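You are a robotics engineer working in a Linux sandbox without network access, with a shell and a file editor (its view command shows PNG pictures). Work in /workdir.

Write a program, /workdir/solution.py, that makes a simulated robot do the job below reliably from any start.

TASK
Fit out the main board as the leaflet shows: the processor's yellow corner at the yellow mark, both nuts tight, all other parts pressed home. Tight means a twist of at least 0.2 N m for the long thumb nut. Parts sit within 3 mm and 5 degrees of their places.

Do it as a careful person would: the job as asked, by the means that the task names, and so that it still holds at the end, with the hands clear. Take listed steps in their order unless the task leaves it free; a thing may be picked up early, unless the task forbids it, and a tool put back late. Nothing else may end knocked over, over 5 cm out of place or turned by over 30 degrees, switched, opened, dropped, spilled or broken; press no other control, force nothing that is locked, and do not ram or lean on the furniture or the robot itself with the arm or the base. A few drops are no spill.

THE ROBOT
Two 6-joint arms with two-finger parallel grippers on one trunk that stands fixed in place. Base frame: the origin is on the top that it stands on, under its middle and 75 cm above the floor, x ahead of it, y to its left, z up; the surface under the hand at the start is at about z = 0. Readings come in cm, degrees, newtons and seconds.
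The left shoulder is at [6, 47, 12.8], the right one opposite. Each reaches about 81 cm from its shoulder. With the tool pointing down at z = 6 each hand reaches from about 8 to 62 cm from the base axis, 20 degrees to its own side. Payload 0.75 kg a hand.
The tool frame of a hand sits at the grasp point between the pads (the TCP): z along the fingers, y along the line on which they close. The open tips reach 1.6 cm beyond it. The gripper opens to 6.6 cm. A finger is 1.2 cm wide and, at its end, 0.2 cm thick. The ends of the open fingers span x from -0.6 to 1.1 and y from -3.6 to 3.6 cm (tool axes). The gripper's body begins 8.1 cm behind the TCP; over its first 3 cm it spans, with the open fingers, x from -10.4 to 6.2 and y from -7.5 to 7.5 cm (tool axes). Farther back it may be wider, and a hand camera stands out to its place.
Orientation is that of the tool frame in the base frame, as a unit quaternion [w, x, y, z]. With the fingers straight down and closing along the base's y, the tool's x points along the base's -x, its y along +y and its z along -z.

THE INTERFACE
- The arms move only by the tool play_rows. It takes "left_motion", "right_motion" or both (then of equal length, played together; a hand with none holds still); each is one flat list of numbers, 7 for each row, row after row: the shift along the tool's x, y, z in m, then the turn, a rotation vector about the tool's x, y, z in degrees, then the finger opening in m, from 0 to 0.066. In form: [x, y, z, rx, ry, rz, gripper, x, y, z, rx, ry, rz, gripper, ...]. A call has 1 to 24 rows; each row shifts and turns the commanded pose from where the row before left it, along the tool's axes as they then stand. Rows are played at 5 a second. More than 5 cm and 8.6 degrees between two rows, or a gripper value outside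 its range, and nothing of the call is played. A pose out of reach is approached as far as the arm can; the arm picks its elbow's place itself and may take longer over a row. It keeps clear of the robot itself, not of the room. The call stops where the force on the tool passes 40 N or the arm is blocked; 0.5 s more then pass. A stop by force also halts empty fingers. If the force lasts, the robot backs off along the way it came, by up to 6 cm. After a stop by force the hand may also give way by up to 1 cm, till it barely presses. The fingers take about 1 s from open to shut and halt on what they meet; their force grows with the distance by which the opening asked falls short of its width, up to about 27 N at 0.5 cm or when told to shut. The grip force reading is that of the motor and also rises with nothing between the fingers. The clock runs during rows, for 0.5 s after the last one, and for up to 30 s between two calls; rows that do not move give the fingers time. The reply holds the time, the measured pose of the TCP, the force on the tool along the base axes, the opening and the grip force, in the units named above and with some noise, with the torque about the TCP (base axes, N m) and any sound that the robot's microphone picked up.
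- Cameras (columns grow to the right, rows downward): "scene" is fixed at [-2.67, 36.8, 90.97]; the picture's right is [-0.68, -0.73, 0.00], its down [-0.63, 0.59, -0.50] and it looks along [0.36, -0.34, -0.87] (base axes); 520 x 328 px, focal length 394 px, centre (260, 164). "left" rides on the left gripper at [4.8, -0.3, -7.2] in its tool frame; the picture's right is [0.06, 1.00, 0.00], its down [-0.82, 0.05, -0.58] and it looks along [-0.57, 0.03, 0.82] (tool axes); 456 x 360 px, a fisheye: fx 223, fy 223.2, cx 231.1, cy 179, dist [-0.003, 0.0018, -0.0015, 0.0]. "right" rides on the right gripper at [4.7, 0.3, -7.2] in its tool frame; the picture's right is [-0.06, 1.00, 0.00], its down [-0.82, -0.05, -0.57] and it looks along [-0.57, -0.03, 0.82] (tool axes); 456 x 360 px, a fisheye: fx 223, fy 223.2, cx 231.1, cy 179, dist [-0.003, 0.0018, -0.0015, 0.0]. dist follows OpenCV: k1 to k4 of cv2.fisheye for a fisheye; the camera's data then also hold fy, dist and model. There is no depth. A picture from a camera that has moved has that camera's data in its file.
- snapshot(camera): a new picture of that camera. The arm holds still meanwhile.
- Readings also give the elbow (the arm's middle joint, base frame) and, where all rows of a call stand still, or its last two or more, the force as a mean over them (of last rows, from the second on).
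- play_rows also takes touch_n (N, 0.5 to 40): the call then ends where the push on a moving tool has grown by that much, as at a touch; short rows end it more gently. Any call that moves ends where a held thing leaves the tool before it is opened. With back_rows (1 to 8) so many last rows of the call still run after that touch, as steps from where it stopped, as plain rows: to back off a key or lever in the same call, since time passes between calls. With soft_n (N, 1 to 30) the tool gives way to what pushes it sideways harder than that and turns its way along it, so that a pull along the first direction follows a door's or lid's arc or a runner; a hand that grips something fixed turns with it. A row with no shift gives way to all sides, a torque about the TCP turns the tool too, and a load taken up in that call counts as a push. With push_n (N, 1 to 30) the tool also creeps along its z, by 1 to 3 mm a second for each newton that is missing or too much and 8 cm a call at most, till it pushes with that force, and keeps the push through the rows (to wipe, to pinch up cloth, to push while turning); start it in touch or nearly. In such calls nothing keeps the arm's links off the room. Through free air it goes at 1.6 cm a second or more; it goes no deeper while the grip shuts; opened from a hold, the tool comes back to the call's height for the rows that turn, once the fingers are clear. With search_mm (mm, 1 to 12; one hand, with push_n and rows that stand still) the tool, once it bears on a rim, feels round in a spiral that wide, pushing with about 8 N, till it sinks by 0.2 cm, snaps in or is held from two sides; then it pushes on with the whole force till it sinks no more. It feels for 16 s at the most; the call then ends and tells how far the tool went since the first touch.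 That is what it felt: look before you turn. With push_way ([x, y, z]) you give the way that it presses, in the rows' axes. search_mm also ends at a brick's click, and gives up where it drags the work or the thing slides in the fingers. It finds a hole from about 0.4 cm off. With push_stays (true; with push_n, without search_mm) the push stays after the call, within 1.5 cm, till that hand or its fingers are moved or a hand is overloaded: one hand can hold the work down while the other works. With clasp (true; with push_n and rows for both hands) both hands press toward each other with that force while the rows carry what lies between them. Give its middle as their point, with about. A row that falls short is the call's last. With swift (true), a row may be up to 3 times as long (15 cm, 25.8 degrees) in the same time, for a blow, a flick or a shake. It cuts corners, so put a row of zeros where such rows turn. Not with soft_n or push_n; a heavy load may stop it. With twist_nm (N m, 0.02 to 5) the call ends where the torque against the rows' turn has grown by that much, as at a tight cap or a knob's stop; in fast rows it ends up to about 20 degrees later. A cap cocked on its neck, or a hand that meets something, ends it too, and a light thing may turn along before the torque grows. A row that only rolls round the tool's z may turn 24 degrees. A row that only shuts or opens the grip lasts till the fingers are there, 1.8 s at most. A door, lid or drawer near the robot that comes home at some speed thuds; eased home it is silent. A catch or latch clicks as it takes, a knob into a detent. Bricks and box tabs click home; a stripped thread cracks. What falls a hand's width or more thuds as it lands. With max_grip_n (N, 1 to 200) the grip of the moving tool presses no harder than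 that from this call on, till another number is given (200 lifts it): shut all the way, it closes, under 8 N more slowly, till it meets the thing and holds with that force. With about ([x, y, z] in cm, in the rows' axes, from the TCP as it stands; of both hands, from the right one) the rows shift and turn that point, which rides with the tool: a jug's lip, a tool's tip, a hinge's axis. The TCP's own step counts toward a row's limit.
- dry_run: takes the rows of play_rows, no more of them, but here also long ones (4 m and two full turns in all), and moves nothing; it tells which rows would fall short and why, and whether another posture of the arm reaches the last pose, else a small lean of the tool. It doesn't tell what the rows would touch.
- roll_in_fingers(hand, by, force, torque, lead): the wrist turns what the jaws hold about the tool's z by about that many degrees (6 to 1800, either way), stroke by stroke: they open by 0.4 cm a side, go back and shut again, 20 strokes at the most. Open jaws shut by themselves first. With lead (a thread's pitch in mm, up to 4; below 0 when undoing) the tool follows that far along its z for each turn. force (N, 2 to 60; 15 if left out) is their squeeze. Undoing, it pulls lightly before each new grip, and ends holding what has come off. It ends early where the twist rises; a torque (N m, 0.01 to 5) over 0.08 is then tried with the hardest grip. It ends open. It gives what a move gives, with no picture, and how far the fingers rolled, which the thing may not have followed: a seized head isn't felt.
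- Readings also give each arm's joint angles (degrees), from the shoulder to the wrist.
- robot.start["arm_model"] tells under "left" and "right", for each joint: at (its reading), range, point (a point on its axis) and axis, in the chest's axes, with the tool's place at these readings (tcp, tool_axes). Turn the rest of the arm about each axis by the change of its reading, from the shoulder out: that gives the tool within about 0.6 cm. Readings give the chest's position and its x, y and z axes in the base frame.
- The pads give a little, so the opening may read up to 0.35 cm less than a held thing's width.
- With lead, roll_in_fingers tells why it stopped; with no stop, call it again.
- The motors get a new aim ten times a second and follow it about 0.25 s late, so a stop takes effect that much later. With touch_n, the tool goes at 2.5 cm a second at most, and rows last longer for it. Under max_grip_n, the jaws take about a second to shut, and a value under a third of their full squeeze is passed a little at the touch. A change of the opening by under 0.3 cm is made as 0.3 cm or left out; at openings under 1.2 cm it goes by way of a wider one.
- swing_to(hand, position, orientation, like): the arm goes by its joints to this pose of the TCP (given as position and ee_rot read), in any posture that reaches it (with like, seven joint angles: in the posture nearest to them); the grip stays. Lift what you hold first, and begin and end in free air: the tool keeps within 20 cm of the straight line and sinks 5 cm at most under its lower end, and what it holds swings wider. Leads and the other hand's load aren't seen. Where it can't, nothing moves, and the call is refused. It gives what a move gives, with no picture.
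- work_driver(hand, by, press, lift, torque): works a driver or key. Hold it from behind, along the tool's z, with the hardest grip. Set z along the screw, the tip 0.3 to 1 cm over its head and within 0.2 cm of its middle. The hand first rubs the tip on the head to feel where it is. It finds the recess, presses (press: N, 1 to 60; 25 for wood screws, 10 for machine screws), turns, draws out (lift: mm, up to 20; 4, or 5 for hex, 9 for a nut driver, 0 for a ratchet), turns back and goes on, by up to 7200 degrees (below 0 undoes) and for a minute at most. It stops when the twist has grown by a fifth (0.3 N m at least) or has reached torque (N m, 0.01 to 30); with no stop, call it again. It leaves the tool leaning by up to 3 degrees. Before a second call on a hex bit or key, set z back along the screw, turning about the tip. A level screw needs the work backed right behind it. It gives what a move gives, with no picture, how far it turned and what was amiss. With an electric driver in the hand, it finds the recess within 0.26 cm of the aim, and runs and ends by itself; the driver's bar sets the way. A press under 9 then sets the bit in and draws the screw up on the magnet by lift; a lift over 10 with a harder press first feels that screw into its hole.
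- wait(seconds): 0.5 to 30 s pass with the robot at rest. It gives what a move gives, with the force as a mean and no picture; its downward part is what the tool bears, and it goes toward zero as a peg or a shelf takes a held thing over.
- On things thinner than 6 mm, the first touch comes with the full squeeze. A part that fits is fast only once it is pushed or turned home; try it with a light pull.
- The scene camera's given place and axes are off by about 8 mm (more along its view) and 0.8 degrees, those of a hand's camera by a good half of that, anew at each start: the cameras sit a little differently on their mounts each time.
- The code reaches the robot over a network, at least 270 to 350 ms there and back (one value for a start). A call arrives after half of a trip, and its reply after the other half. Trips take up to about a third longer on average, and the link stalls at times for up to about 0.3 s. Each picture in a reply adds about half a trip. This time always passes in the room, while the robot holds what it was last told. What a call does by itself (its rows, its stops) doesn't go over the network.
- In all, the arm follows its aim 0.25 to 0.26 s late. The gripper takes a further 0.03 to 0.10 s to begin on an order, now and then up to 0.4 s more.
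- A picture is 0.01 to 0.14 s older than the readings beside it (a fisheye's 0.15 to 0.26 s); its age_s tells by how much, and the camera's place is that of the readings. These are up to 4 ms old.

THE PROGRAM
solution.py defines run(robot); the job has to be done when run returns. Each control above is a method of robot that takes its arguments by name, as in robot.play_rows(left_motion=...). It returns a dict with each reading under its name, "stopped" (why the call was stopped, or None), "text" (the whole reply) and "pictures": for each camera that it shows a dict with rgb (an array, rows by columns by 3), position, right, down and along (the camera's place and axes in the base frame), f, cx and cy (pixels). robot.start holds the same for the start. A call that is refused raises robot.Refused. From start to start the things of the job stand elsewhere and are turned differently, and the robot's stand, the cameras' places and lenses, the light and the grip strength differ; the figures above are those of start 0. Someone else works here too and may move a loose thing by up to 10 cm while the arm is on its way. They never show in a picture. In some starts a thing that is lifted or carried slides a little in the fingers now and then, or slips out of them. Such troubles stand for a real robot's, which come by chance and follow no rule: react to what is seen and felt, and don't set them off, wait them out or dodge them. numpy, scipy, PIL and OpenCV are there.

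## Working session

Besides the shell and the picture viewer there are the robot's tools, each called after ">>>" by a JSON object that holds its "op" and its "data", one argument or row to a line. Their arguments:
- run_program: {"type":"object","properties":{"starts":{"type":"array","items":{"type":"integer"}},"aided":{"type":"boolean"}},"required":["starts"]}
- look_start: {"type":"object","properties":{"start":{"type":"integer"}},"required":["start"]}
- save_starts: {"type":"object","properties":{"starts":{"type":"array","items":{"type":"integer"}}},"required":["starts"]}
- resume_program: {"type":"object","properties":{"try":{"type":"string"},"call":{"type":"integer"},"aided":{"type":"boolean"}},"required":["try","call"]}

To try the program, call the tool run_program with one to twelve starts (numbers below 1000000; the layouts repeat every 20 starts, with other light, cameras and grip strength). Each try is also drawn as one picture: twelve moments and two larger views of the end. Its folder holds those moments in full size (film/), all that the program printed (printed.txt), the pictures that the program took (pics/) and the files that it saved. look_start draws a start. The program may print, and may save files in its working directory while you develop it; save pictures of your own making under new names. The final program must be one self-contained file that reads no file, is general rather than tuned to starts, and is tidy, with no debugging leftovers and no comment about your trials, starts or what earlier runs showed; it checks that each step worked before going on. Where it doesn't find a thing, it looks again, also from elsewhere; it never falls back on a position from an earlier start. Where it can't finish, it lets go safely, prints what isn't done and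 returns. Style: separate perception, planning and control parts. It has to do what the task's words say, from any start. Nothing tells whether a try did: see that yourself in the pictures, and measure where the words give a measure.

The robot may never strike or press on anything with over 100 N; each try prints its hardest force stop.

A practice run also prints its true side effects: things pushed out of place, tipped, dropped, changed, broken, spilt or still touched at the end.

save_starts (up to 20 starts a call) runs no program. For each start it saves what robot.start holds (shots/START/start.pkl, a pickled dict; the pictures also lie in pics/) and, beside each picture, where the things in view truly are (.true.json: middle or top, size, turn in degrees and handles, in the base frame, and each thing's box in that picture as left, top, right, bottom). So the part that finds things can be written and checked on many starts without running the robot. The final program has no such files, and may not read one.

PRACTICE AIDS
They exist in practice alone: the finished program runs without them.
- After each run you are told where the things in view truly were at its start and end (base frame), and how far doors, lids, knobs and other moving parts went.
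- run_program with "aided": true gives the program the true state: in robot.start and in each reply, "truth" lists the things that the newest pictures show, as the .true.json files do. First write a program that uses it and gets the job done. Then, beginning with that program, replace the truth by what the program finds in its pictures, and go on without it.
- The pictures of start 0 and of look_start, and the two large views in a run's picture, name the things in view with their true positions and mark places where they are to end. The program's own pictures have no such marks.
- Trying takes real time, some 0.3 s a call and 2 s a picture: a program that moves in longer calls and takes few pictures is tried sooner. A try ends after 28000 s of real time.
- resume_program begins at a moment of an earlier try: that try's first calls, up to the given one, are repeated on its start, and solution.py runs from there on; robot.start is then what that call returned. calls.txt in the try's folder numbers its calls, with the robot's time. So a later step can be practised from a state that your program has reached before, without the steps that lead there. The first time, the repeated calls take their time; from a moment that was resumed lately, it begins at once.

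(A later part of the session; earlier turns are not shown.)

```bash
cd /workdir; cat dev/lg.sh; cat dev/sum.py; dev/lg.sh 028_start12 40 300 | cut -c1-170 | head -230
```

```text
#!/bin/bash
# usage: lg.sh RUN FROMCALL TOCALL [all]   (compact log)
f=$(ls -d /workdir/runs/$1*|head -1)/log.txt
python3 - "$f" "${2:-0}" "${3:-99999}" "$4" <<'P'
import sys,re
f,a,b,al=sys.argv[1],int(sys.argv[2]),int(sys.argv[3]),sys.argv[4]; n=0
for l in open(f):
    l=l.rstrip(); m=re.match(r'(?: > (?:locate )?|!! |   \[|   glide |   trim |STEP.* call )(\d+)',l)
    if m: n=int(m.group(1))
    if not a<=n<=b or l.startswith('CHECK') or (not al and re.match('   (trim|glide)',l)) or l.startswith('  at '): continue
    for x,y in ((r'stopped in row \d+ \(\w+ hand\): ',''),('play_rows ',''),(r"'\w+_motion': \d+(, )?",''),('located True ',''),('True sup ',''),("'",''),(r' t [\d.]+ \d\d:.*',''),(r'(?<![\d])0\.(\d)',r'.\1'),(r'-\.00?\b','0'),(r'\.00?\b(?!\d)',''),(' +',' '),('located False','noloc'),('True True','ok'),('T err','T'),(r'\{\} ',''),('wriggled to','wr>'),('wriggle from','wr<'),(' False$',''),('the part ','')):
        l=re.sub(x,y,l) if x!=r'\.00?\b(?!\d)' else re.sub(r'(?<=\d)\.0\b(?!\d)','',l).replace(' .00',' 0').replace('[.00','[0')
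    print(l[:150])
P
import sys,glob,re,collections
for d in sorted(glob.glob(f'/workdir/runs/{sys.argv[1]}_start*')):
    L=open(d+'/log.txt').read().split('\n'); steps=[(int(m.group(1)),int(m.group(2))) for l in L if (m:=re.match(r'STEP (\d+) .* call (\d+)',l))]
    end=[l for l in L if l.startswith(('END','FAILED','Traceback'))]; last=int(end[-1].split()[1]) if end and end[-1].startswith('END') else 0
    print(d.split('/')[-1],' '.join(f'{i}:{(steps[k+1][1] if k+1<len(steps) else last)-c}' for k,(i,c) in enumerate(steps)),'|',' / '.join(e[:40] for e in end))
    out=[]
    for l in L:
        if l.startswith('!!'):
            n,rest=l[3:].split(' ',1); nm,_,msg=rest.partition(': ')
            msg={'the part is not where it should be':'gone','the fingers did not meet the part as they should':'nomeet','the part did not go into its socket':'miss','the part has left the fingers':'DROP','there is no way to its seat':'NOWAY','the hand was stopped':'STOP','the hand was held up':'HELDUP','the part does not get nearer to its seat':'LOOP'}.get(msg,msg)
            nm=nm.replace('first ','1').replace('second ','2')[:5]
            out.append((f'{nm}:' if not out or nm!=pn else '')+f'{n}{msg}'); pn=nm
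    print('   ',' '.join(out))
STEP 16 green card call 42
 > 42 NO MOVE
 > 42 shove l w.0 t0 c12.9 @-1.6,34.5 up[.1, 1, -.1]
 > locate 48 [-1.698 37.209 .698]
 find 2 views (array([ 1.8 , 37.16, .71]), array([.06, 1. , 0. ]), np.True_, T[0 -.04 .01] yaw -179/-180 tilt 90/90)
 > 52 pick l w4.8 t4 c9.3
 confirm ok [0 -.01 -.07 | .9 .6 .0] T[-.01 -.04 -.02] yaw -179/-179 tilt 90/89
 closed [-.06 -.01 -.06 | .2 .3 -.3] then [.01 .04 -.05 | .0 -.1 .0]
 held1 True m 1.39 1.39 [-.03 .01 -.03 | .8 -.2 -.2] w 4.73 T[-.02 .04 -.01] yaw -177/-180 tilt 90/90
 > 60 hand r w.8 t45 c5.3
 held1 True m 1.26 1.26 [.02 0 .01 | .4 -.1 .1] w 4.73 T[.04 .10 .06] yaw -91/-0 tilt 46/46
 closed [-.11 .04 -.05 | -.2 .3 .1] then [.01 .02 -.04 | .0 -.1 -.1]
 fingers .77 n 138 [.01 .01 .05 | 0 -.1 .0]
 held2 True m 1.53 [.03 -.02 .04 | .3 -.2 .3] w .68 T[.05 .08 -.01] yaw -92/-1 tilt 46/45
 > 74 seat r w.8 t0 c1.4
 held1 True m 1.04 1.06 [-.03 .01 -.04 | -.1 .8 .4] w .68 T[0 .05 -.15] yaw -90/-0 tilt 0/1
 wr< [-.05 0 .42 | -.1 .4 .0]
 wr> [-.50 .05 -.23 | -.5 .8 .4]
!! 83 green card: did not go into its socket
 held1 False m .68 1.03 [.04 0 -.25 | .6 8.3 .3] w .68 T[-.19 .04 -.62] yaw -90/0 tilt 6/1
 > 85 inspect
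 fingers .39 n 147 [-.09 -.04 .13 | .0 0 0]
 held2 True m 1.44 1.45 noloc [-.05 -.05 -.07 | .3 5.6 0] w .68 T[0 .19 -.08] yaw -106/8 tilt 59/59
 > 89 hand l w1.8 t63 c9.3
 held1 True m 1.35 1.44 [.02 .05 -.02 | .7 1.1 .2] w .68 T[.05 .05 -.09] yaw 90/-176 tilt 28/27
 closed [-.01 .09 -.05 | .1 .3 .3] then [-.01 -.01 -.01 | 0 .1 -.1]
 fingers .62 n 94 [0 -.09 -.03 | .0 .1 -.1]
 held2 True m 1.56 [.04 .01 .05 | .3 -.4 .2] w 1.67 T[.01 .15 .02] yaw 90/-176 tilt 28/27
 > 104 hand r w.8 t27 c5.4
 held1 True m 1.60 [-.08 .01 -.05 | -.2 -.1 .1] w 1.67 T[-.01 .09 .04] yaw 91/-180 tilt 28/27
 closed [0 -.03 .02 | .1 0 .2] then [.02 0 -.09 | -.1 -.2 .2]
 fingers .53 n 120 [-.05 .01 0 | -.2 .3 .0]
 held2 True m 1.53 [.01 .01 .03 | 0 -.7 .3] w .68 T[.06 .10 .04] yaw 91/-179 tilt 28/27
 > 118 seat r w.8 t1 c1.3
 held1 True m 1.07 1.09 [-.02 0 -.03 | -.3 1.3 .3] w .68 T[.03 .06 -.15] yaw -90/0 tilt 1/1
 wr< [.03 .03 1.25 | .3 -.2 -.1]
 wr> [-.51 -.05 -.20 | -.6 .4 .3]
 held1 False m .90 1.18 [.05 0 -.21 | .8 7.9 .4] w .68 T[-.17 .02 -.55] yaw -90/0 tilt 6/1
!! 130 green card: did not go into its socket
 held1 False m .86 1.11 [.06 0 -.24 | 1.4 6.7 .1] w .68 T[-.22 .01 -.49] yaw -90/0 tilt 5/1
 > 132 inspect
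 fingers .26 n 166 [.23 -.01 .06 | .0 .1 .0]
 held2 True m 1.50 [-.01 -.04 -.11 | .7 4.6 -.1] w .68 T[-.05 .04 -.07] yaw -96/4 tilt 52/52
 > 136 hand l w1.8 t63lo c9.4
 held1 True m 1.36 1.46 [0 .03 -.01 | .4 1 .2] w .68 T[.07 .08 0] yaw 90/-177 tilt 27/27
 closed [.11 .03 0 | 0 .1 .2] then [-.04 -.06 -.01 | .2 -.4 0]
 fingers .60 n 105 [.05 .04 .04 | .0 .2 -.2]
 held2 True m 1.49 [-.03 .01 -.05 | .2 .9 -.1] w 1.67 T[.03 .12 -.03] yaw 90/-177 tilt 28/28
 > 151 hand r w.8 t27 c5.6
 held1 True m 1.43 1.45 [.02 -.02 -.01 | .2 -.1 -.1] w 1.67 T[0 .04 0] yaw 90/180 tilt 27/27
 closed [-.20 .06 .03 | .3 .6 0] then [.07 -.05 -.15 | -.1 -.1 .2]
 fingers .64 n 66 [-.02 -.01 -.02 | 0 .1 0]
 held2 True m 1.47 [.02 .01 .17 | .1 .1 .4] w .68 T[.06 .07 .10] yaw 89/179 tilt 28/28
 > 165 seat r w.8 t0 c1.4
 held1 True m 1.10 1.11 [-.01 0 -.01 | -.2 .7 .3] w .68 T[.06 .05 -.03] yaw -91/-1 tilt 1/1
 wr< [-.02 -.03 1.77 | -.1 .0 .0]
 wr> [-.15 -.22 .48 | -.6 .1 .0]
 bore 12 to [-.35 -.06 -.07 | -.4 .1 .3]
 held1 True m 1.13 1.21 [0 0 -.03 | -.4 2.4 .3] w .68 T[-.04 -.01 -.19] yaw -90/-0 tilt 4/2
 confirm ok [.26 -.01 .24 | .2 -2.9 .1] T[.08 .07 .03] yaw -90/0 tilt 4/5
 > 179 faste l w5.4 t0 c.1
 confirm ok [-.09 .06 .08 | .6 1.1 -.1] T[.04 .10 .11] yaw -90/-0 tilt 4/4
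 [186] heard: snap
 bore 12 to [-0. .09 5.43] True
STEP 1 beeper call 187
 > 187 pick l w1.4 t35 c5.9
 confirm ok [0 0 -.01 | 4.7 2 -.3] T[-.02 -.01 -.03] yaw -65/-65 tilt 90/90
 closed [0 -.04 .03 | .2 .0 0] then [-.09 -.05 -.05 | -.4 .2 .1]
 [194] the held thing left the tool; SYNC
!! 194 beeper: the hand was stopped
 > locate 194 [-3.14 17.227 2.195]
 find 2 views (array([-3.21, 17.53, 1.5 ]), array([-.14, -.99, .01]), np.True_, T[-.01 .03 0] yaw 115/-64 tilt 90/90)
 > 198 pick l w1.4 t33 c6.1
 confirm ok [0 .01 0 | 2 1.3 -.6] T[0 .04 -.01] yaw 115/-65 tilt 90/90
!! 205 beeper: the fingers did not meet as they should
 > locate 206 [-3.201 17.537 1.493]
 find 2 views (array([-5.03, 16.62, 1.48]), array([ .95, -.3 , 0. ]), np.True_, T[-.03 .02 -.02] yaw -149/30 tilt 90/90)
 > 211 pick l w1.4 t32 c6.1
 confirm ok [0 0 0 | -.4 .4 -.3] T[-.02 .02 -.02] yaw -149/-150 tilt 90/90
 closed [-.02 -.03 .03 | -.2 0 0] then [.05 -.05 .02 | 0 .1 .1]
 [220] the held thing left the tool; SYNC
!! 220 beeper: the hand was stopped
 > locate 220 [-4.97 16.486 2.898]
 find 2 views (array([-4.78, 16.11, 1.49]), array([-.89, .46, 0. ]), np.True_, T[.02 .01 -.01] yaw -145/-145 tilt 90/90)
 > 224 pick l w1.4 t30 c6.3
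 confirm ok [.01 0 0 | -6.9 9.3 .6] T[.03 .01 -.01] yaw -145/36 tilt 90/90
 > 228 pick l w1.4 t31 c5.5
 confirm ok [0 0 0 | .3 -.3 -.1] T[.03 0 -.01] yaw -145/36 tilt 90/90
 closed [-.01 0 -.08 | .1 -.2 -.1] then [-.07 .07 -.08 | .0 .1 .1]
 beeper w 1.22 T[-.04 .08 -.09] yaw -145/36 tilt 90/90
 > 238 inspect
 fingers .70 n 74 [-.02 .01 .20 | -.1 .0 -.1]
 held2 True m 1.02 1.05 [.09 .03 .02 | -.3 .2 .2] w 1.22 T[0 .15 -.19] yaw -144/50 tilt 95/95
 > 242 stage l w1.4 t60lo c3.8 @-15,20 up[.0, .0, 1]
 beeper w 1.22 T[.05 .06 -.04] yaw -32/45 tilt 1/0
 confirm ok [-.08 -.07 -.02 | -.1 .5 8.6] T[-.09 .01 -.02] yaw -32/54 tilt 0/1
 > 252 pick l w1.4 t1 c.9
 confirm ok [.04 .03 .02 | .2 .1 4.5] T[-.05 .04 0] yaw -32/58 tilt 0/1
 closed [.03 .05 .06 | .1 .1 .3] then [-.01 .02 -.05 | .1 .1 0]
 beeper w 1.26 T[-.02 .03 .02] yaw -32/58 tilt 0/1
 > 261 inspect
 fingers .37 n 128 [-.07 -.19 -.24 | 0 .0 .1]
 held2 True m 1.24 1.24 [.01 0 -.10 | .4 -1.4 0] w 1.26 T[-.02 .17 .02] yaw -10/50 tilt 58/58
 > 265 seat l w1.4 t2 c.4
 beeper w 1.26 T[.03 0 .10] yaw -4/90 tilt 1/0
 wr< [0 -.01 .99 | .1 .2 -.3]
 wr> [-.04 .01 .52 | .1 .3 -.3]
 [273] heard: snap
 bore 11 to [-.04 -.02 .18 | .2 .4 -.1] True
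END 275 691.9 18:36:59 rss 471 cpu 138
```

```bash
cd /workdir; dev/lg.sh 028_start12 74 86 all | cut -c1-170; dev/lg.sh 028_start12 118 130 all | cut -c1-170; dev/lg.sh 028_start12 165 178 all | cut -c1-170; sed -n 1,215p src/b_models.py
```

```text
 > 74 seat r w.8 t0 c1.4
 held1 True m 1.04 1.06 [-.03 .01 -.04 | -.1 .8 .4] w .68 T[0 .05 -.15] yaw -90/-0 tilt 0/1
 glide 78 err [-.05 -.13 -.18 | -.2 .2 .1] F [13.3, 28.4, 1.8]
 glide 79 err [-.05 -.07 -.27 | -.4 .3 .1] F [-5, -10.8, 1.1]
 trim 80 [-.06 .02 .53 | -.1 .4 0]
 trim 81 [-.05 0 .42 | -.1 .4 .0]
 wr< [-.05 0 .42 | -.1 .4 .0]
 wr> [-.50 .05 -.23 | -.5 .8 .4]
!! 83 green card: did not go into its socket
 glide 84 err [-.04 -.07 -.14 | .0 .1 0] F [-11.9, -21.5, .2]
 held1 False m .68 1.03 [.04 0 -.25 | .6 8.3 .3] w .68 T[-.19 .04 -.62] yaw -90/0 tilt 6/1
 > 85 inspect
 fingers .39 n 147 [-.09 -.04 .13 | .0 0 0]
 held2 True m 1.44 1.45 noloc [-.05 -.05 -.07 | .3 5.6 0] w .68 T[0 .19 -.08] yaw -106/8 tilt 59/59
 > 118 seat r w.8 t1 c1.3
 held1 True m 1.07 1.09 [-.02 0 -.03 | -.3 1.3 .3] w .68 T[.03 .06 -.15] yaw -90/0 tilt 1/1
 glide 123 err [.06 0 .10 | .0 -.2 -.1] F [14.6, 28.4, 2.4]
 glide 124 err [0 .06 .46 | .4 -.1 -.1] F [6.1, 10.8, .8]
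 trim 125 [-.03 .05 1.31 | .3 .1 -.1]
 trim 126 [-.09 0 1.21 | .2 .2 -.1]
 trim 127 [.03 .03 1.25 | .3 -.2 -.1]
 wr< [.03 .03 1.25 | .3 -.2 -.1]
 wr> [-.51 -.05 -.20 | -.6 .4 .3]
 held1 False m .90 1.18 [.05 0 -.21 | .8 7.9 .4] w .68 T[-.17 .02 -.55] yaw -90/0 tilt 6/1
!! 130 green card: did not go into its socket
 > 165 seat r w.8 t0 c1.4
 held1 True m 1.10 1.11 [-.01 0 -.01 | -.2 .7 .3] w .68 T[.06 .05 -.03] yaw -91/-1 tilt 1/1
 glide 170 err [-.05 -.15 -.10 | -.4 .0 .0] F [.7, .9, 5.8]
 glide 171 err [.01 .18 .58 | .5 -.1 .0] F [10.5, 20.1, 2.9]
 trim 172 [-.02 -.03 1.77 | -.1 .0 .0]
 wr< [-.02 -.03 1.77 | -.1 .0 .0]
 wr> [-.15 -.22 .48 | -.6 .1 .0]
 bore 12 to [-.35 -.06 -.07 | -.4 .1 .3]
 held1 True m 1.13 1.21 [0 0 -.03 | -.4 2.4 .3] w .68 T[-.04 -.01 -.19] yaw -90/-0 tilt 4/2
 glide 178 err [-.01 -.04 .04 | 0 .0 .1] F [-10.6, -22, -5.1]
 confirm ok [.26 -.01 .24 | .2 -2.9 .1] T[.08 .07 .03] yaw -90/0 tilt 4/5
# ======================================================================================
# Models. The world frame is the board's: its origin lies on the table under the board's
# middle, x runs toward the leaflet, y toward the card slots, z up.
# ======================================================================================

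MAT_TOP, BOARD_TOP = 0.8, 3.0

TABLE, MAT, LAMINATE = (122, 160, 195), (200, 194, 175), (68, 84, 98)
SLATE, STEEL, IVORY, GOLD = (140, 154, 167), (205, 209, 211), (222, 220, 210), (205, 172, 80)
GREY, BLACK, WHITE, SILVER = (105, 110, 114), (66, 68, 69), (240, 240, 238), (180, 185, 187)
YELLOW, BRASS, BRONZE, BORE, ORANGE = (248, 215, 72), (205, 168, 75), (185, 148, 66), (110, 85, 35), (245, 145, 65)
RED, GREEN, TEAL, BLUE, PURPLE = (208, 80, 75), (75, 158, 95), (64, 183, 179), (92, 136, 215), (150, 103, 205)


def board_pieces():
    z = BOARD_TOP
    pieces = [box(0, 0, 19.0, 24.4, z - 0.16, z, LAMINATE), box(0, 0, 20.4, 25.8, MAT_TOP, 2.0, (160, 163, 160))]
    for y in (10.48, 7.27, 4.06):
        pieces += frame(6.65, y, 2.2, 1.2, 0.25, z, z + 0.76, SLATE)
    for y in (-0.77, -4.48, -8.19):
        pieces += frame(8.14, y, 1.03, 1.8, 0.25, z, z + 0.76, STEEL)
    pieces += frame(0.44, 4.04, 2.0, 2.0, 0.24, z, z + 0.76, SLATE) + frame(-5.98, 4.74, 1.4, 1.4, 0.24, z, z + 0.76, SLATE)
    for y in (10.47, 7.46):
        pieces += frame(-3.48, y, 5.7, 0.82, 0.3, z, z + 0.7, IVORY)
    for x in (-4.68, -7.48):
        pieces += frame(x, -4.49, 0.8, 13.6, 0.26, z, z + 0.7, SLATE)
    pieces += [box(2.25, -4.49, 4.82, 4.82, z, z + 0.38, (75, 75, 78)), box(2.25, -4.49, 3.22, 3.22, z, z + 0.39, GOLD)]
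    for a, b in itertools.product((-1, 1), repeat=2):
        pieces += [box(2.25 + 2.24 * a, -4.49 + 1.8 * b, 0.36, 1.23, z + 0.38, z + 0.68, STEEL),
                   box(2.25 + 1.8 * a, -4.49 + 2.24 * b, 1.23, 0.36, z + 0.38, z + 0.68, STEEL)]
    for y in (0.51, -9.49):
        pieces += [disc(2.25, y, 1.2, z, z + 0.9, (190, 192, 196)), disc(2.25, y, 0.57, z, z + 2.4, (200, 200, 205))]
    pieces += [box(2.44, 9.26, 1.16, 3.26, z, z + 0.01, WHITE),
               prism([(-0.98, -1.06), (-0.98, -2.43), (0.39, -1.06)], z, z + 0.01, YELLOW)]
    for y in -1.2 - 1.1 * np.arange(7):
        pieces += [disc(-2.36, y, 0.66, z, z + 0.76, (50, 55, 70), 10), disc(-2.36, y, 0.66, z + 0.76, z + 0.78, (200, 205, 230), 10)]
    return pieces


def mat_pieces():
    z = MAT_TOP
    pieces = [box(-1.5, 0, 32, 74, 0, z, MAT), box(-15.95, 0, 1.85, 15, z, z + 0.01, (228, 218, 107))]
    holders = [(-11, y, 1.55, 2.3) for y in (20, 26, 32)] + [(-4, y, 2.7, 1.7) for y in (20, 26, 32)]
    for x, y, length, width in holders + [(3.5, 20, 1.9, 1.9), (9.5, 20, 2.5, 2.5)]:
        pieces += frame(x, y, length, width, 0.49, z, z + 0.86, GREY)
    for y in (28, 33.5):
        pieces += frame(7, y, 7.5, 1.3, 0.51, z, z + 0.7, GREY)
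        pieces += [box(7 + 3.4 * a, y + 0.3 * b, 0.78, 0.38, z, z + 2.05, GREY) for a in (-1, 1) for b in (-1, 1)]
    for x in (-9.5, -14.1):
        pieces += frame(x, -25, 1.2, 13.9, 0.45, z, z + 0.7, BLACK)
        pieces += [box(x + 0.58 * a, -25 + 6.13 * b, 0.4, 0.8, z, z + 2.17, BLACK) for a in (-1, 1) for b in (-1, 1)]
    pieces += [box(-3.9, -19.5, 2.4, 2.4, z, z + 0.8, GREY)]
    return pieces + [disc(2.5, y, 0.5, z, z + 1.15, GREY) for y in (-17.5, -22.7)]


def kit_with(mat):
    """The whole kit, with its mat at a pose."""
    return Solid(BOARD.pieces + [Piece(*np.split(apply(mat, piece.corners), 2), piece.colour) for piece in mat_pieces()], 0.3)


BOARD = Solid(board_pieces(), 0.3)
KIT = kit_with(np.eye(4))
STANDS = Solid([disc(0, 0, 10.4, 0, 5, BLACK), disc(0, 0, 9, 0, 11, BLACK), disc(0, 0, 6, 0, 60, BLACK)]
               + [disc(6, y, 20, 0, 16, BLACK) for y in (-47, 47)], 100)
GROUND = [(Solid([box(0, 0, 200, 300, -1, 0, TABLE)], 1000), np.eye(4))]

# The hand, in the tool's frame. A finger's sections are z, then x from and to, then y from and to, counted from the opening.
TIP = np.array([0.35, 0, 1.58])
CAMERA_PLACE = np.array([4.8, 0, -7.2])
WIDEST = 6.6
FINGER = np.array([(1.58, -0.16, 0.86, 0.02, 0.2), (-3.0, -1.9, 1.72, 0.39, 2.07), (-4.2, -2.5, 2.6, 0.48, 2.5),
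                   (-5.4, -2.9, 2.8, 0.56, 2.7), (-7.7, -2.3, 2.2, 0.6, 2.7)])
HAND_BODY = [box(0, 0, 5.2, 14.8, -10.0, -7.7, BLACK), box(-0.9, -0.2, 5.4, 4.4, -13.5, -10.0, BLACK),
             disc(0, 0, 7.6, -22.0, -13.5, BLACK, 8),
             Piece(*[[(5.7, y, -7.4), (6.5, y, -8.8), (5.2, y, -9.7), (4.3, y, -8.3)] for y in (-1.0, 1.0)], BLACK),
             Piece(*[[(-10.6, y, -9.6), (-11.8, y, -12.0), (-7.6, y, -14.0), (-3.6, y, -13.6), (-3.6, y, -11.6)]
                     for y in (-2.3, 2.3)], BLACK)]


def finger_pieces(opening, sections=FINGER):
    rings = [[[(x, s * (opening / 2 + y), z) for x, y in ((x0, y0), (x1, y0), (x1, y1), (x0, y1))]
              for z, x0, x1, y0, y1 in sections] for s in (-1, 1)]
    return [Piece(a, b, (45, 45, 47)) for finger in rings for a, b in zip(finger, finger[1:])]


@dataclass(eq=False)
class Kind:
    """A kind of part. Its origin is the middle of its underside, and seated its axes are the kit's.

    grips: where fingers can pinch it, as middle, closing axis and width. turns: how many ways round it fits.
    entry: how far above its seat it first meets its socket. tell: the colour that gives it away.
    forces: the pushes to try till it snaps home. packed: the places in the kit that are made for it."""
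    solid: Solid
    tell: tuple
    grips: list
    turns: int
    entry: float
    forces: tuple = (11, 17, 23)
    packed: list = field(default_factory=list)

    def symmetries(self):
        return np.array([pose(turn(Z, 360 * k / self.turns)) for k in range(self.turns)])

    def middle(self):
        return (self.solid.low + self.solid.high) / 2

    def askew(self, A, B):
        """The angle between two of its poses, whichever way round it is counted."""
        return min(angle(inv(A) @ B @ S) for S in self.symmetries())

    def snaps(self):
        return len(self.forces) > 1

    def rolls(self):
        return self.solid.pieces[0].round

    def rests(self):
        """The poses in which it stands firmly on level ground at z = 0, with its middle over the origin."""
        rests = []
        for *down, offset in ConvexHull(self.solid.corners).equations:
            R = between(down, -Z) if down[2] < 0.999 else turn(X, 180)
            if all(M[2, :3] @ S[:3, :3] @ R[2] < 0.995 for M in rests for S in self.symmetries()) and self.firmness(R) > 0.11:
                rests.append(pose(R, [*(-R @ self.middle())[:2], -offset]))
        return rests

    def firmness(self, R):
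        """The slope at which it tips over when it stands turned by R."""
        volumes = [ConvexHull(piece.corners).volume for piece in self.solid.pieces]
        corners = (self.solid.corners - np.average(self.solid.centres, 0, volumes)) @ R.T
        base = cv2.convexHull(corners[corners[:, 2] < corners[:, 2].min() + 0.02, :2].astype(np.float32))
        return cv2.pointPolygonTest(base, (0, 0), True) / -corners[:, 2].min()


def module(colour):
    pieces = [box(0, 0, 2.18, 1.32, 0.7, 2.3, colour), box(0, 0, 1.6, 0.58, 0, 0.7, BLACK)]
    return Kind(Solid(pieces), colour, [((0, 0, 1.55), X, 2.18), ((0, 0, 1.55), Y, 1.32), ((0, 0, 1.15), Z, 2.3)], 2, 0.7)


def plug(colour):
    pieces = [box(0, 0, 1.13, 1.7, 0.68, 3.05, colour), box(0, 0, 0.46, 1.22, 0, 0.68, SILVER)]
    return Kind(Solid(pieces), colour, [((0, 0, 2.0), X, 1.13), ((0, 0, 2.0), Y, 1.7), ((0, 0, 1.52), Z, 3.05)], 2, 0.7)


def card(colour):
    pieces = [box(0, 0, 7.6, 0.15, 0.59, 4.6, colour), box(0, 0, 7.6, 0.78, 4.6, 5.4, colour), box(0, 0, 5.0, 0.15, 0, 0.59, GOLD),
              box(2.9, -0.66, 1.8, 1.18, 2.65, 4.37, SILVER), box(-1.2, -0.12, 1.6, 0.1, 1.77, 3.37, BLACK),
              box(-0.94, 0.12, 1.0, 0.1, 1.7, 2.7, BLACK)]
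    grips = [((x, 0, 4.9), Y, 0.78) for x in (-2.8, -1.4, 0, 2.8)] + [((x, 0, 2.7), Z, 5.4) for x in (-1.8, 0, 1.8)]
    grips += [((x, 0, 3.0), Z, 4.81) for x in (-3.25, 3.25)] + [((2.9, -0.65, 3.5), X, 1.8)]
    return Kind(Solid(pieces, 0.2), colour, grips, 1, 0.6, (12, 18, 24), [(7, y, 1.0) for y in (28, 33.5)])


def processor():
    corner = prism([(-1.56, 1.56), (-1.56, 0.21), (-0.21, 1.56)], 0.17, 0.51, YELLOW)
    pieces = [box(0, 0, 3.8, 3.8, 0, 0.17, GREEN), box(0, 0, 3.14, 3.14, 0.17, 0.5, SILVER), corner]
    return Kind(Solid(pieces), GREEN, [((0, 0, 0.1), axis, 3.8) for axis in (X, Y)], 1, 0.3, (), [(-3.9, -19.5, 1.6)])


def beeper():
    pieces = [disc(0, 0, 1.38, 0.68, 2.08, BLACK, 24), box(0, 0, 0.8, 0.8, 0, 0.68, BLACK), disc(0, 0, 0.24, 2.0, 2.085, SLATE, 10)]
    return Kind(Solid(pieces, 0.1), BLACK, [((0, 0, 1.45), turn(Z, a) @ X, 1.38) for a in range(0, 90, 15)], 4, 0.7)


def cooler():
    pieces = [box(0, 0, 2.4, 2.4, 0.7, 1.0, BRONZE), box(0, 0, 1.4, 1.4, 0, 0.7, BLACK), box(0, 0, 2.3, 2.3, 1.0, 2.02, BORE)]
    pieces += [box(x, y, 0.26, 0.26, 1.0, 2.08, BRONZE) for x, y in itertools.product(np.linspace(-1.07, 1.07, 6), repeat=2)]
    return Kind(Solid(pieces), BRONZE, [((0, 0, 1.4), X, 2.4), ((0, 0, 1.04), Z, 2.08)], 4, 0.7)


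def heat_sink():
    pieces = frame(0, 0, 6.03, 6.03, 0.28, 2.65, 2.97, STEEL) + [box(0, 0, 5.9, 5.7, 0.4, 2.65, GREY), box(0, 0, 1.8, 12, 0, 0.4, STEEL)]
    pieces += [box(0, 0, 6.03, 6.03, 0, 0.4, STEEL)] + [box(0, y, 6.03, 0.16, 0.4, 2.65, STEEL) for y in (-2.935, 2.935)]
    pieces += [disc(0, y, 0.7, 0, 0.41, GREY, 10) for y in (-5, 5)]
    return Kind(Solid(pieces, 0.25), SILVER, [((0, 0, 1.8), axis, 6.03) for axis in (X, Y)], 2, 1.5, (5,))


def nut():
    pieces = [disc(0, 0, 2.4, 2.6, 3.7, BRASS, 24), disc(0, 0, 1.37, 0, 2.6, BRASS, 24), disc(0, 0, 0.6, -0.001, 3.701, (60, 45, 20), 10)]
    return Kind(Solid(pieces), BRASS, [((0, 0, 3.15), X, 2.4), ((0, 0, 1.5), X, 1.37)], 24, 1.0, (), [(2.5, y, 0.8) for y in (-17.5, -22.7)])


def fan():
    pieces = [box(0, 0, 5.4, 5.4, 0, 1.48, BLACK), disc(0, 0, 1.6, 0.1, 1.49, WHITE)]
    return Kind(Solid(pieces, 0.2), BLACK, [((0, 0, 0.85), X, 5.4)], 4, 0.4)


def memory():
    pieces = [box(0, 0, 0.72, 13.25, 0.65, 3.3, BLUE), box(0, 0, 0.15, 13.0, 0, 0.65, GOLD), box(0, -4.21, 0.74, 3.04, 1.8, 3.31, WHITE)]
    grips = [((0, y, 2.5), X, 0.72) for y in (-3, 0, 3)] + [((0, y, 1.65), Z, 3.3) for y in (-3, 0, 3)]
    return Kind(Solid(pieces, 0.3), BLUE, grips, 1, 0.65, (14, 21, 28), [(x, -25, 1.0) for x in (-9.5, -14.1)])


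PROCESSOR, BEEPER, SINK, NUT, MEMORY, YELLOW_PLUG = processor(), beeper(), heat_sink(), nut(), memory(), plug(YELLOW)

# The leaflet's steps in their order: name, kind and seat.
STEPS = [
    ("processor", PROCESSOR, (2.25, -4.49, 3.39)),
    ("beeper", BEEPER, (-5.98, 4.74, 3.06)),
    ("chipset cooler", cooler(), (0.44, 4.04, 3.06)),
    ("teal module", module(TEAL), (6.65, 4.06, 3.06)),
    ("purple module", module(PURPLE), (6.65, 7.27, 3.06)),
    ("orange module", module(ORANGE), (6.65, 10.48, 3.06)),
    ("white plug", plug(WHITE), (8.14, -8.19, 3.06)),
    ("first yellow plug", YELLOW_PLUG, (8.14, -4.48, 3.06)),
    ("second yellow plug", YELLOW_PLUG, (8.14, -0.77, 3.06)),
    ("heat sink", SINK, (2.25, -4.49, 3.9)),
    ("first nut", NUT, (2.25, 0.51, 4.4)),
    ("second nut", NUT, (2.25, -9.49, 4.4)),
    ("fan", fan(), (2.25, -4.49, 6.5)),
    ("first memory module", MEMORY, (-4.68, -4.49, 3.06)),
    ("second memory module", MEMORY, (-7.48, -4.49, 3.06)),
    ("red card", card(RED), (-3.48, 7.46, 3.15)),
    ("green card", card(GREEN), (-3.48, 10.47, 3.15)),
]
```

```bash
cd /workdir; dev/lg.sh 028_start105 80 130 | cut -c1-170 | head -50; cat dev/t55.py; cat dev/ed.py; cat dev/eng.py; ls runs/028_start105/data | tr '\n' ' ' | cut -c1-900; cat src/h_tracking.py
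```

```text
 > 80 pick l w4.8 t28 c9
 confirm ok noloc [-.01 0 .10 | .9 .2 .1] T[-.01 .02 .08] yaw 73/-12 tilt 118/119
 closed [.02 -.04 .03 | 0 -.1 -.3] then [-.12 .09 -.29 | .2 .2 .3]
 held1 True m 1.36 1.37 noloc [-.22 .05 -.16 | .4 .6 .1] w 4.73 T[.14 .10 .02] yaw 72/-11 tilt 118/119
 > 88 NO MOVE
!! 88 green card: there is no way to its seat
 held1 True m 1.44 1.51 noloc [-.02 .02 -.03 | .4 0 .0] w 4.73 T[.13 .09 0] yaw 73/-11 tilt 118/119
 > 90 NO MOVE
!! 90 green card: there is no way to its seat
 held1 True m 1.45 noloc [.02 0 -.01 | .3 .1 -.1] w 4.73 T[.08 .08 .03] yaw 72/-11 tilt 118/119
 > 92 NO MOVE
!! 92 green card: there is no way to its seat
 held1 True m 1.51 noloc [0 0 -.02 | .2 0 -.1] w 4.73 T[.09 .09 0] yaw 72/-11 tilt 118/118
 > 94 NO MOVE
!! 94 green card: there is no way to its seat
FAILED green card
STEP 1 beeper call 94
 > 94 stage l w4.8 t16lo c4.6 @-15.3,18.5 up[.3, 1, .0]
 held1 True m 1.58 [0 -.01 -.02 | 0 0 .0] w 4.73 T[-.04 -.06 .07] yaw 165/165 tilt 90/90
 confirm ok [.19 -.03 .72 | -4 -13.3 .7] T[.04 -.07 .21] yaw 165/165 tilt 90/90
 > 103 pick l w1.4 t34 c5.1
 confirm ok noloc [-.03 .01 .02 | -5.1 .6 .4] T[.03 .03 -.02] yaw -15/85 tilt 90/90
 closed [-.03 .02 -.09 | -.1 .1 .0] then [.03 -.02 .05 | .1 -.4 .1]
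 beeper w 1.25 T[.01 .02 0] yaw 167/101 tilt 90/91
 > 112 inspect
 fingers .34 n 71 [-.01 -.03 .09 | -.1 -.1 0]
 held2 True m 1.43 1.45 [-.05 .02 -.09 | 0 -1 .4] w 1.25 T[-.06 .11 .04] yaw 64/63 tilt 92/91
 > 116 seat l w1.4 t59lo c2.5
 beeper w 1.25 T[.09 .12 .20] yaw 91/90 tilt 0/0
 wr< [-.02 .02 1.13 | -.2 -.1 .1]
 wr> [-.02 -.02 .22 | .2 .3 .2]
 bore 11 to [-.01 -.02 -.01 | -.3 0 .2]
!! 124 beeper: did not go into its socket
 beeper w 1.25 T[-.04 0 -.55] yaw 94/90 tilt 1/0
 > 126 inspect
 fingers .55 n 144 [-.08 -.02 .21 | .0 -.2 .0]
 held2 True m .55 .99 [-.41 -.01 -.31 | .1 1.1 -.3] w 1.25 T[-.05 .13 -.19] yaw 69/69 tilt 73/74
 > 130 stage l w1.4 t30 c5.2 @.9,19 up[1, -.3, .0]
 beeper w 1.25 T[0 -.01 -.02] yaw 116/121 tilt 89/90
import os,sys; os.chdir('/tmp'); sys.path.insert(0,'/workdir/dev')
from h import *
import glob
def load(s,upto):
    f=sorted(glob.glob(f'/workdir/runs/02[457]_start{s}/cp_[0s].pkl'))[-1]
    W,n,x=pickle.load(open(f,'rb')); CUR['W']=W; W.robot=Proxy.__new__(Proxy); W.robot.n=0; S=W.scene; S.mat,S.kit=np.eye(4),KIT
    S.clutter=raise_heights(S.clutter_heights(),STANDS,W.eyes.calibration.base())
    if '027' not in f: S.parts=[Part(k,M) for (_,k,_),M in zip(STEPS,pickle.load(open(f'/tmp/found_{s}.pkl','rb')))]
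    for j in range(upto): S.parts[j].pose=shift(STEPS[j][2])
    return W,pickle.load(open(os.path.dirname(f)+'/views.pkl','rb'))
if __name__=='__main__':
    W,views=load(105,0); p=W.scene.parts[16]; print(p.pose.round(2))
    ims=[overlay(u,[(p.kind.solid,p.pose)],W.scene.surroundings(p),3,p.middle(),75) for u in best_views(views,p.middle(),3)]
    cv2.imwrite('/workdir/v/a.png',np.hstack([cv2.resize(i,(400,400)) for i in ims])[...,::-1])
def sub(f,a,b):
    f='/workdir/src/'+f if not f.startswith('/') else f
    f=f if f.endswith('.py') else f+'.py'
    s=open(f).read()
    if a not in s: print('MISSING',f,a[:70]); return
    open(f,'w').write(s.replace(a,b))
"""exec the src pieces into this namespace, plus dev helpers"""
import glob as _g, pickle, sys, time, os
os.environ.setdefault('OPENBLAS_NUM_THREADS','1'); os.environ.setdefault('OMP_NUM_THREADS','1')
for _f in sorted(_g.glob('/workdir/src/[a-z]_*.py')): exec(compile(open(_f).read(),_f,'exec'))
sys.path.insert(0,'/workdir/dev')
from show import grid, load, snaps
np.set_printoptions(precision=3,suppress=True,linewidth=170)
def overlay(view,bodies,others=[],scale=3,centre=None,half=60,cols=[(255,0,0),(0,255,0),(255,0,255),(0,255,255)]):
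    im=np.clip(view.rgb*view.gain,0,255).astype(np.uint8); o=np.zeros(2)
    if centre is not None:
        c=view.project(np.array(centre,float)) if len(centre)==3 else np.array(centre); o=np.round(c)-half
        im=cv2.warpAffine(im,np.array([[1,0,-o[0]],[0,1,-o[1]]],float),(2*half,2*half))
    im=cv2.resize(im,None,fx=scale,fy=scale,interpolation=cv2.INTER_CUBIC)
    for k,(s,M) in enumerate(bodies):
        e=visible_edges(view,s,M,others+[b for j,b in enumerate(bodies) if j!=k]); uv=(view.project(apply(M,s.points[e.index]))-o+0.5)*scale-0.5
        for u,v in np.round(uv).astype(int):
            if 0<=u<im.shape[1]-1 and 0<=v<im.shape[0]-1: im[v:v+1+(scale>2),u:u+1+(scale>2)]=cols[k%len(cols)]
    return im
def fit_shape(build,P,obs,free,iters=(3,2,2,1.5,1.5),sig=0.1,pose_info=None,spacing=0.15):
    """obs: list of [views, M, others]; poses refined too. P dict is updated."""
    P0=dict(P)
    for reach in iters:
        S=Solid(build(P),spacing); D=[]
        for k in free:
            c=np.vstack([p.corners for p in build({**P,k:P[k]+0.001})]); d=(c-S.corners)/0.001
            D.append(d[S.ends[:,0]]*(1-S.share)+d[S.ends[:,1]]*S.share)
        D=np.array(D); n=len(free); H=np.eye(n)/sig**2; g=np.array([P0[k]-P[k] for k in free])/sig**2; rs=[]
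        for ob in obs:
            views,M,others=ob[:3]
            if pose_info is not None: M=ob[1]=fit_pose(views,S,M,others,pose_info,(reach,reach)).pose
            Hl=np.zeros((n+6,n+6)); gl=np.zeros(n+6)
            for v in views:
                e=visible_edges(v,S,M,others); pts,gr,off,w=measure_edges(v,S,M,e,reach)
                J=np.hstack([np.einsum('knc,nc->nk',D[:,e.index],gr@M[:3,:3]),gr,np.cross(pts-M[:3,3],gr)])
                w=w/(1+(off/(0.4*reach))**2)**2/0.49; Hl+=J.T@(J*w[:,None]); gl+=J.T@(w*off); rs.append(np.abs(off[w>0.1]))
            A=Hl[n:,n:]+(pose_info if pose_info is not None else np.eye(6)*1e12)
            H+=Hl[:n,:n]-Hl[:n,n:]@np.linalg.solve(A,Hl[n:,:n]); g+=gl[:n]-Hl[:n,n:]@np.linalg.solve(A,gl[n:])
        st=np.linalg.solve(H,g)
        for k,s in zip(free,st): P[k]=P[k]+1.3*s
    sd=np.sqrt(np.diag(np.linalg.inv(H)))
    print('med px',np.median(np.concatenate(rs)).round(3),' '.join(f'{k}={P[k]:.3f}'+('?' if s>0.02 else '') for k,s in zip(free,sd)))
    return P
def ortho(views,x0,x1,y0,y1,z,cell=0.05,ticks=2,best=True):
    """rows: x from x1 (top) down to x0; columns y from y1 (left) to y0"""
    xs=np.arange(x1,x0,-cell); ys=np.arange(y1,y0,-cell); P=np.dstack(np.meshgrid(xs,ys,[z],indexing='ij')); out=np.zeros(P.shape,np.float32); sc=np.full(P.shape[:2],-1e9)
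    for v in views:
        uv=v.project(P); d=v.pose[:3,3]-P; r=np.linalg.norm(d,axis=-1); s=np.where(v.shows(uv),(d[...,2]/r)**4/r,-1e9); m=s>sc
        out[m]=v.gain*cv2.remap(v.rgb,uv[...,0].astype(np.float32),uv[...,1].astype(np.float32),cv2.INTER_CUBIC)[m]; sc[m]=s[m]
    out=np.clip(out,0,255).astype(np.uint8)
    for x in np.arange(np.ceil(x0/ticks)*ticks,x1,ticks):
        r=int(round((x1-x)/cell)); cv2.putText(out,f'{x:g}',(0,r+4),0,0.4,(255,0,0),1)
        for y in np.arange(np.ceil(y0/ticks)*ticks,y1,ticks):
            c=int(round((y1-y)/cell)); out[max(r-1,0):r+1,max(c-1,0):c+1]=(255,0,0)
    for y in np.arange(np.ceil(y0/ticks)*ticks,y1,ticks): cv2.putText(out,f'{y:g}',(int((y1-y)/cell)-8,out.shape[0]-3),0,0.4,(255,0,0),1)
    return out
def save(im,name): cv2.imwrite(f'/workdir/v/{name}.png',np.clip(im,0,255).astype(np.uint8)[...,::-1])
def look(v,c,half=2.0,n=240,up=(0,0,1)):
    c=np.asarray(c,float); a=unit(c-v.pose[:3,3]); u=np.array(up,float)
    if abs(a@u)>0.97: u=np.array([1.,0,0])
    r=unit(np.cross(a,u)); d=np.cross(a,r); g=np.linspace(-half,half,n)
    uv=v.project(c+g[None,:,None]*r+g[:,None,None]*d).astype(np.float32)
    return v.gain*cv2.remap(v.rgb,uv[...,0],uv[...,1],cv2.INTER_CUBIC)
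def dump_views(B,name):
    L=B.eyes.lenses
    pickle.dump(dict(lens={s:dict(f=L[s].f[0],fy=L[s].f[1],cx=L[s].c[0],cy=L[s].c[1],dist=L[s].k[:-1][::-1]) for s in SIDES},
      views=[('left' if v.lens is L['left'] else 'right',v.rgb.astype(np.float16),v.pose,np.packbits(v.free),v.located) for v in B.views],cal=(B.eyes.calibration.x,B.eyes.calibration.stand,B.eyes.calibration.mounts,B.eyes.calibration.records)),open(name,'wb'))
def load_views(name):
    D=pickle.load(open(name,'rb')); L={s:Lens({**D['lens'][s],'rgb':D['views'][0][1]}) for s in SIDES}; V=[]
    for s,rgb,M,fr,loc in D['views']:
        v=View(rgb.astype(np.float32),L[s],M,np.unpackbits(fr).reshape(rgb.shape[:2])>0,loc); v.side=s; V.append(v)
    return V,D
0082_confirm.pkl 0088_held.pkl 0090_held.pkl 0092_held.pkl 0094_held.pkl 0097_held.pkl 0103_confirm.pkl 0105_confirm.pkl 0116_held.pkl 0130_held.pkl 0139_confirm.pkl 0142_confirm.pkl 0152_held.pkl 
# ======================================================================================
# Perception: keeping track of a part, on the table and in the hand
# ======================================================================================


ROLLS = np.arange(0, 90, 3)


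def roll_misfits(view, M, bodies):
    """How badly the picture matches the beeper's square foot, for each of some turns about its round body's axis."""
    count, eye, foot = 64, view.pose[:3, 3], apply(M, 0.4 * Z)
    points = square(foot, facing(unit(foot - eye)), 1.3, count)
    pixels, rays = view.project(points), unit(points - eye).reshape(-1, 3)
    free = view.shows(pixels).ravel()
    seen, ramps = view.sample(pixels).reshape(-1, 3)[free], np.indices((count, count)).reshape(2, -1).T / count
    behind = np.c_[np.ones(len(rays)), ramps, shaded(cast(bodies, eye, rays))[:, 0] / 200]
    misfits = np.zeros(len(ROLLS))
    for k, roll in enumerate(ROLLS if free.sum() > 400 else []):
        hits = cast([(BEEPER.solid, M @ pose(turn(Z, roll)))], eye, rays)
        own = (hits.body == 0)[:, None]
        layers = np.c_[own, hits.normal, ~own * behind].reshape(count, count, -1)
        layers = cv2.GaussianBlur(layers, (0, 0), np.linalg.norm(foot - eye) / view.lens.f[0] / 0.04)
        layers = np.dstack([layers, *np.gradient(layers[..., 0]), cv2.Laplacian(layers[..., 0].copy(), -1)]).reshape(len(rays), -1)[free]
        misfits[k] = np.log(np.mean((seen - layers @ np.linalg.lstsq(layers, seen, rcond=1e-5)[0]) ** 2) + 4)
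    return misfits - misfits.min()


def confirm(scene, part, view):
    """Refines a resting part's pose with one more view; tells whether the view shows it where it was."""
    kind, bodies = part.kind, scene.surroundings(part)
    fit = fit_pose([view], kind.solid, part.pose, bodies, spread(0.1, 2.5), (6, 4, 3, 2))
    if min(fit.match - 0.05, likeness(kind, fit.pose, [view], bodies)) < 0.35 - 0.15 * part.alarms:
        part.alarms += 1
        return False
    views = [view] + best_views(part.views, part.middle(), 3)
    found = Judge(kind, views, bodies, scene.supports(part)).best([fit.pose], 0.1)
    part.pose, part.views, part.sure = found.pose, views, found.clear()
    square_up(scene, part)
    return True


def square_up(scene, part):
    """Settles how a resting beeper is turned about its axis."""
    if part.kind is BEEPER and part.views:
        misfits = sum(roll_misfits(view, part.pose, scene.surroundings(part)) for view in part.views)
        part.pose = part.pose @ pose(turn(Z, (ROLLS[misfits.argmin()] + 45) % 90 - 45))


def has_strayed(tool, planned, cm=0.35, degrees=8):
    return np.linalg.norm(apply(tool, TIP) - apply(planned, TIP)) > cm or angle(inv(tool) @ planned) > degrees


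def align_to_fingers(view, tool, width, bodies):
    """Shifts a view of the other hand so that its fingers show where they are known to be."""
    fit = fit_pose([view], Solid(finger_pieces(width, FINGER[:2])), tool, bodies, spread(0.15, 0.3), (6, 4, 3, 2, 2))
    if fit.match > 0.5:
        view.pose = tool @ inv(fit.pose) @ view.pose
    return fit


class Hold:
    """A part in a hand, and how well its pose between the fingers is known.

    doubtful: it should be shown to the other hand's camera. alarms: how often that has been done."""

    PADS = TIP - 0.5 * Z
    FRESH = np.linalg.inv(spread([0.07, 0.03, 0.07], [1.0, 2.5, 1.0]))
    SLIPPED = np.linalg.inv(spread([0.35, 0.04, 0.35], [1.5, 12, 1.5]))
    SLIDES = [(0, 0), (0, 0.5), (0.45, 0.2), (-0.45, 0.2), (0, -0.45), (0.45, -0.4), (-0.45, -0.4), (0, -0.9)]

    def __init__(self, side, part, planned, tool):
        """The pads square the part up as they close; what else the tool is off by stays."""
        off = difference(inv(part.pose @ planned.poses[0] @ shift(self.PADS)) @ tool @ shift(self.PADS), np.eye(4))
        kept = shift(self.PADS) @ nudge(np.eye(4), off * [1, 0, 1, 0, 1, 0]) @ shift(-self.PADS)
        self.side, self.part, self.misses = side, part, 0
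        self.doubtful, self.alarms = part.kind is BEEPER, 0
        self.grasp = Grasps(planned.poses @ kept, planned.widths, planned.costs)
        self.covariance, self.misfits = self.FRESH, 0.2 * (1 - np.cos(np.radians(4 * ROLLS)))

    def weigh_rolls(self, misfits):
        """Adds to what speaks against each turn of a beeper about its axis, and takes the best turn as the true one."""
        self.misfits = self.misfits + misfits * (misfits.max() > 0.25)
        best = self.misfits.argmin()
        self.misfits = np.roll(self.misfits, -best)
        self.grasp.poses = pose(turn(Z, 45 - (ROLLS[best] + 45) % 90)) @ self.grasp.poses

    def miss(self):
        """Notes that the part did not go into its socket."""
        self.misses, self.part.misses, self.doubtful = self.misses + 1, self.part.misses + 1, True

    def carried(self, tool):
        return tool @ inv(self.grasp.poses[0])

    def tool_for(self, site):
        return site @ self.grasp.poses[0]

    def update(self, views, bodies, tool):
        """Takes in a view from the holding hand, and perhaps one from the other; tells whether they leave no doubt.

        One view alone is not trusted with a big slip, nor with the beeper, which is as black as the fingers."""
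        kind, M, alone = self.part.kind, self.carried(tool), len(views) == 1
        if alone and kind is BEEPER:
            return True
        R, lever = tool[:3, :3], M[:3, 3] - apply(tool, self.PADS)
        spin = np.block([[R, -np.cross(lever, R.T).T], [np.zeros((3, 3)), R]])

        def best_fit(slips, covariance, reaches):
            information = np.linalg.inv(spin @ covariance @ spin.T)
            starts = [tool @ shift(self.PADS) @ pose(turn(Y, a), (x, 0, z)) @ shift(-self.PADS) @ inv(tool) @ M for (x, z), a in slips]
            fits = sorted((fit_pose(views, kind.solid, start, bodies, information, reaches) for start in starts), key=lambda fit: -fit.match)
            return max(((fit.match + likeness(kind, fit.pose, views, bodies), fit) for fit in fits[:5]), key=lambda pair: pair[0])

        prior, patience = self.covariance + 0.3 * self.FRESH, 0.25 * self.alarms * alone
        merit, fit = best_fit([((0, 0), 0)], prior, (5, 4, 3, 2, 2))
        self.merits = [merit]
        if merit < 1.45:
            angles = (-17, 0, 17) if alone or merit > 1.1 else range(-80, 81, 20)
            slipped = best_fit(itertools.product(self.SLIDES, angles), self.SLIPPED, (8, 6, 4, 3, 2, 2, 2))
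            self.merits += [slipped[0]]
            self.slip = np.linalg.solve(spin, difference(slipped[1].pose, M))
            if slipped[0] > merit + 0.1 + patience:
                if alone and has_strayed(tool, M @ inv(slipped[1].pose) @ tool, 0.22, 6):
                    return False
                (merit, fit), prior = slipped, self.SLIPPED
        if merit < 0.7 - patience:
            return False
        sight = np.r_[unit(self.PADS - CAMERA_PLACE), 0, 0, 0]
        unmodelled = np.linalg.inv(spread(0.015 * len(views), 0.8)) + np.outer(sight, sight) * (0.1 if alone else 0.04) ** 2
        H = spin.T @ fit.information @ spin
        H, change = np.linalg.solve(np.eye(6) + H @ unmodelled, H), np.linalg.solve(spin, difference(fit.pose, M))
        self.covariance = np.linalg.inv(np.linalg.inv(prior) + H)
        self.change = self.covariance @ H @ change
        self.grasp.poses = (inv(nudge(M, spin @ self.covariance @ H @ change)) @ tool)[None]
        if kind is BEEPER:
            self.weigh_rolls(sum(roll_misfits(view, self.carried(tool), bodies) for view in views))
        self.part.pose = self.carried(tool)
        return True
```

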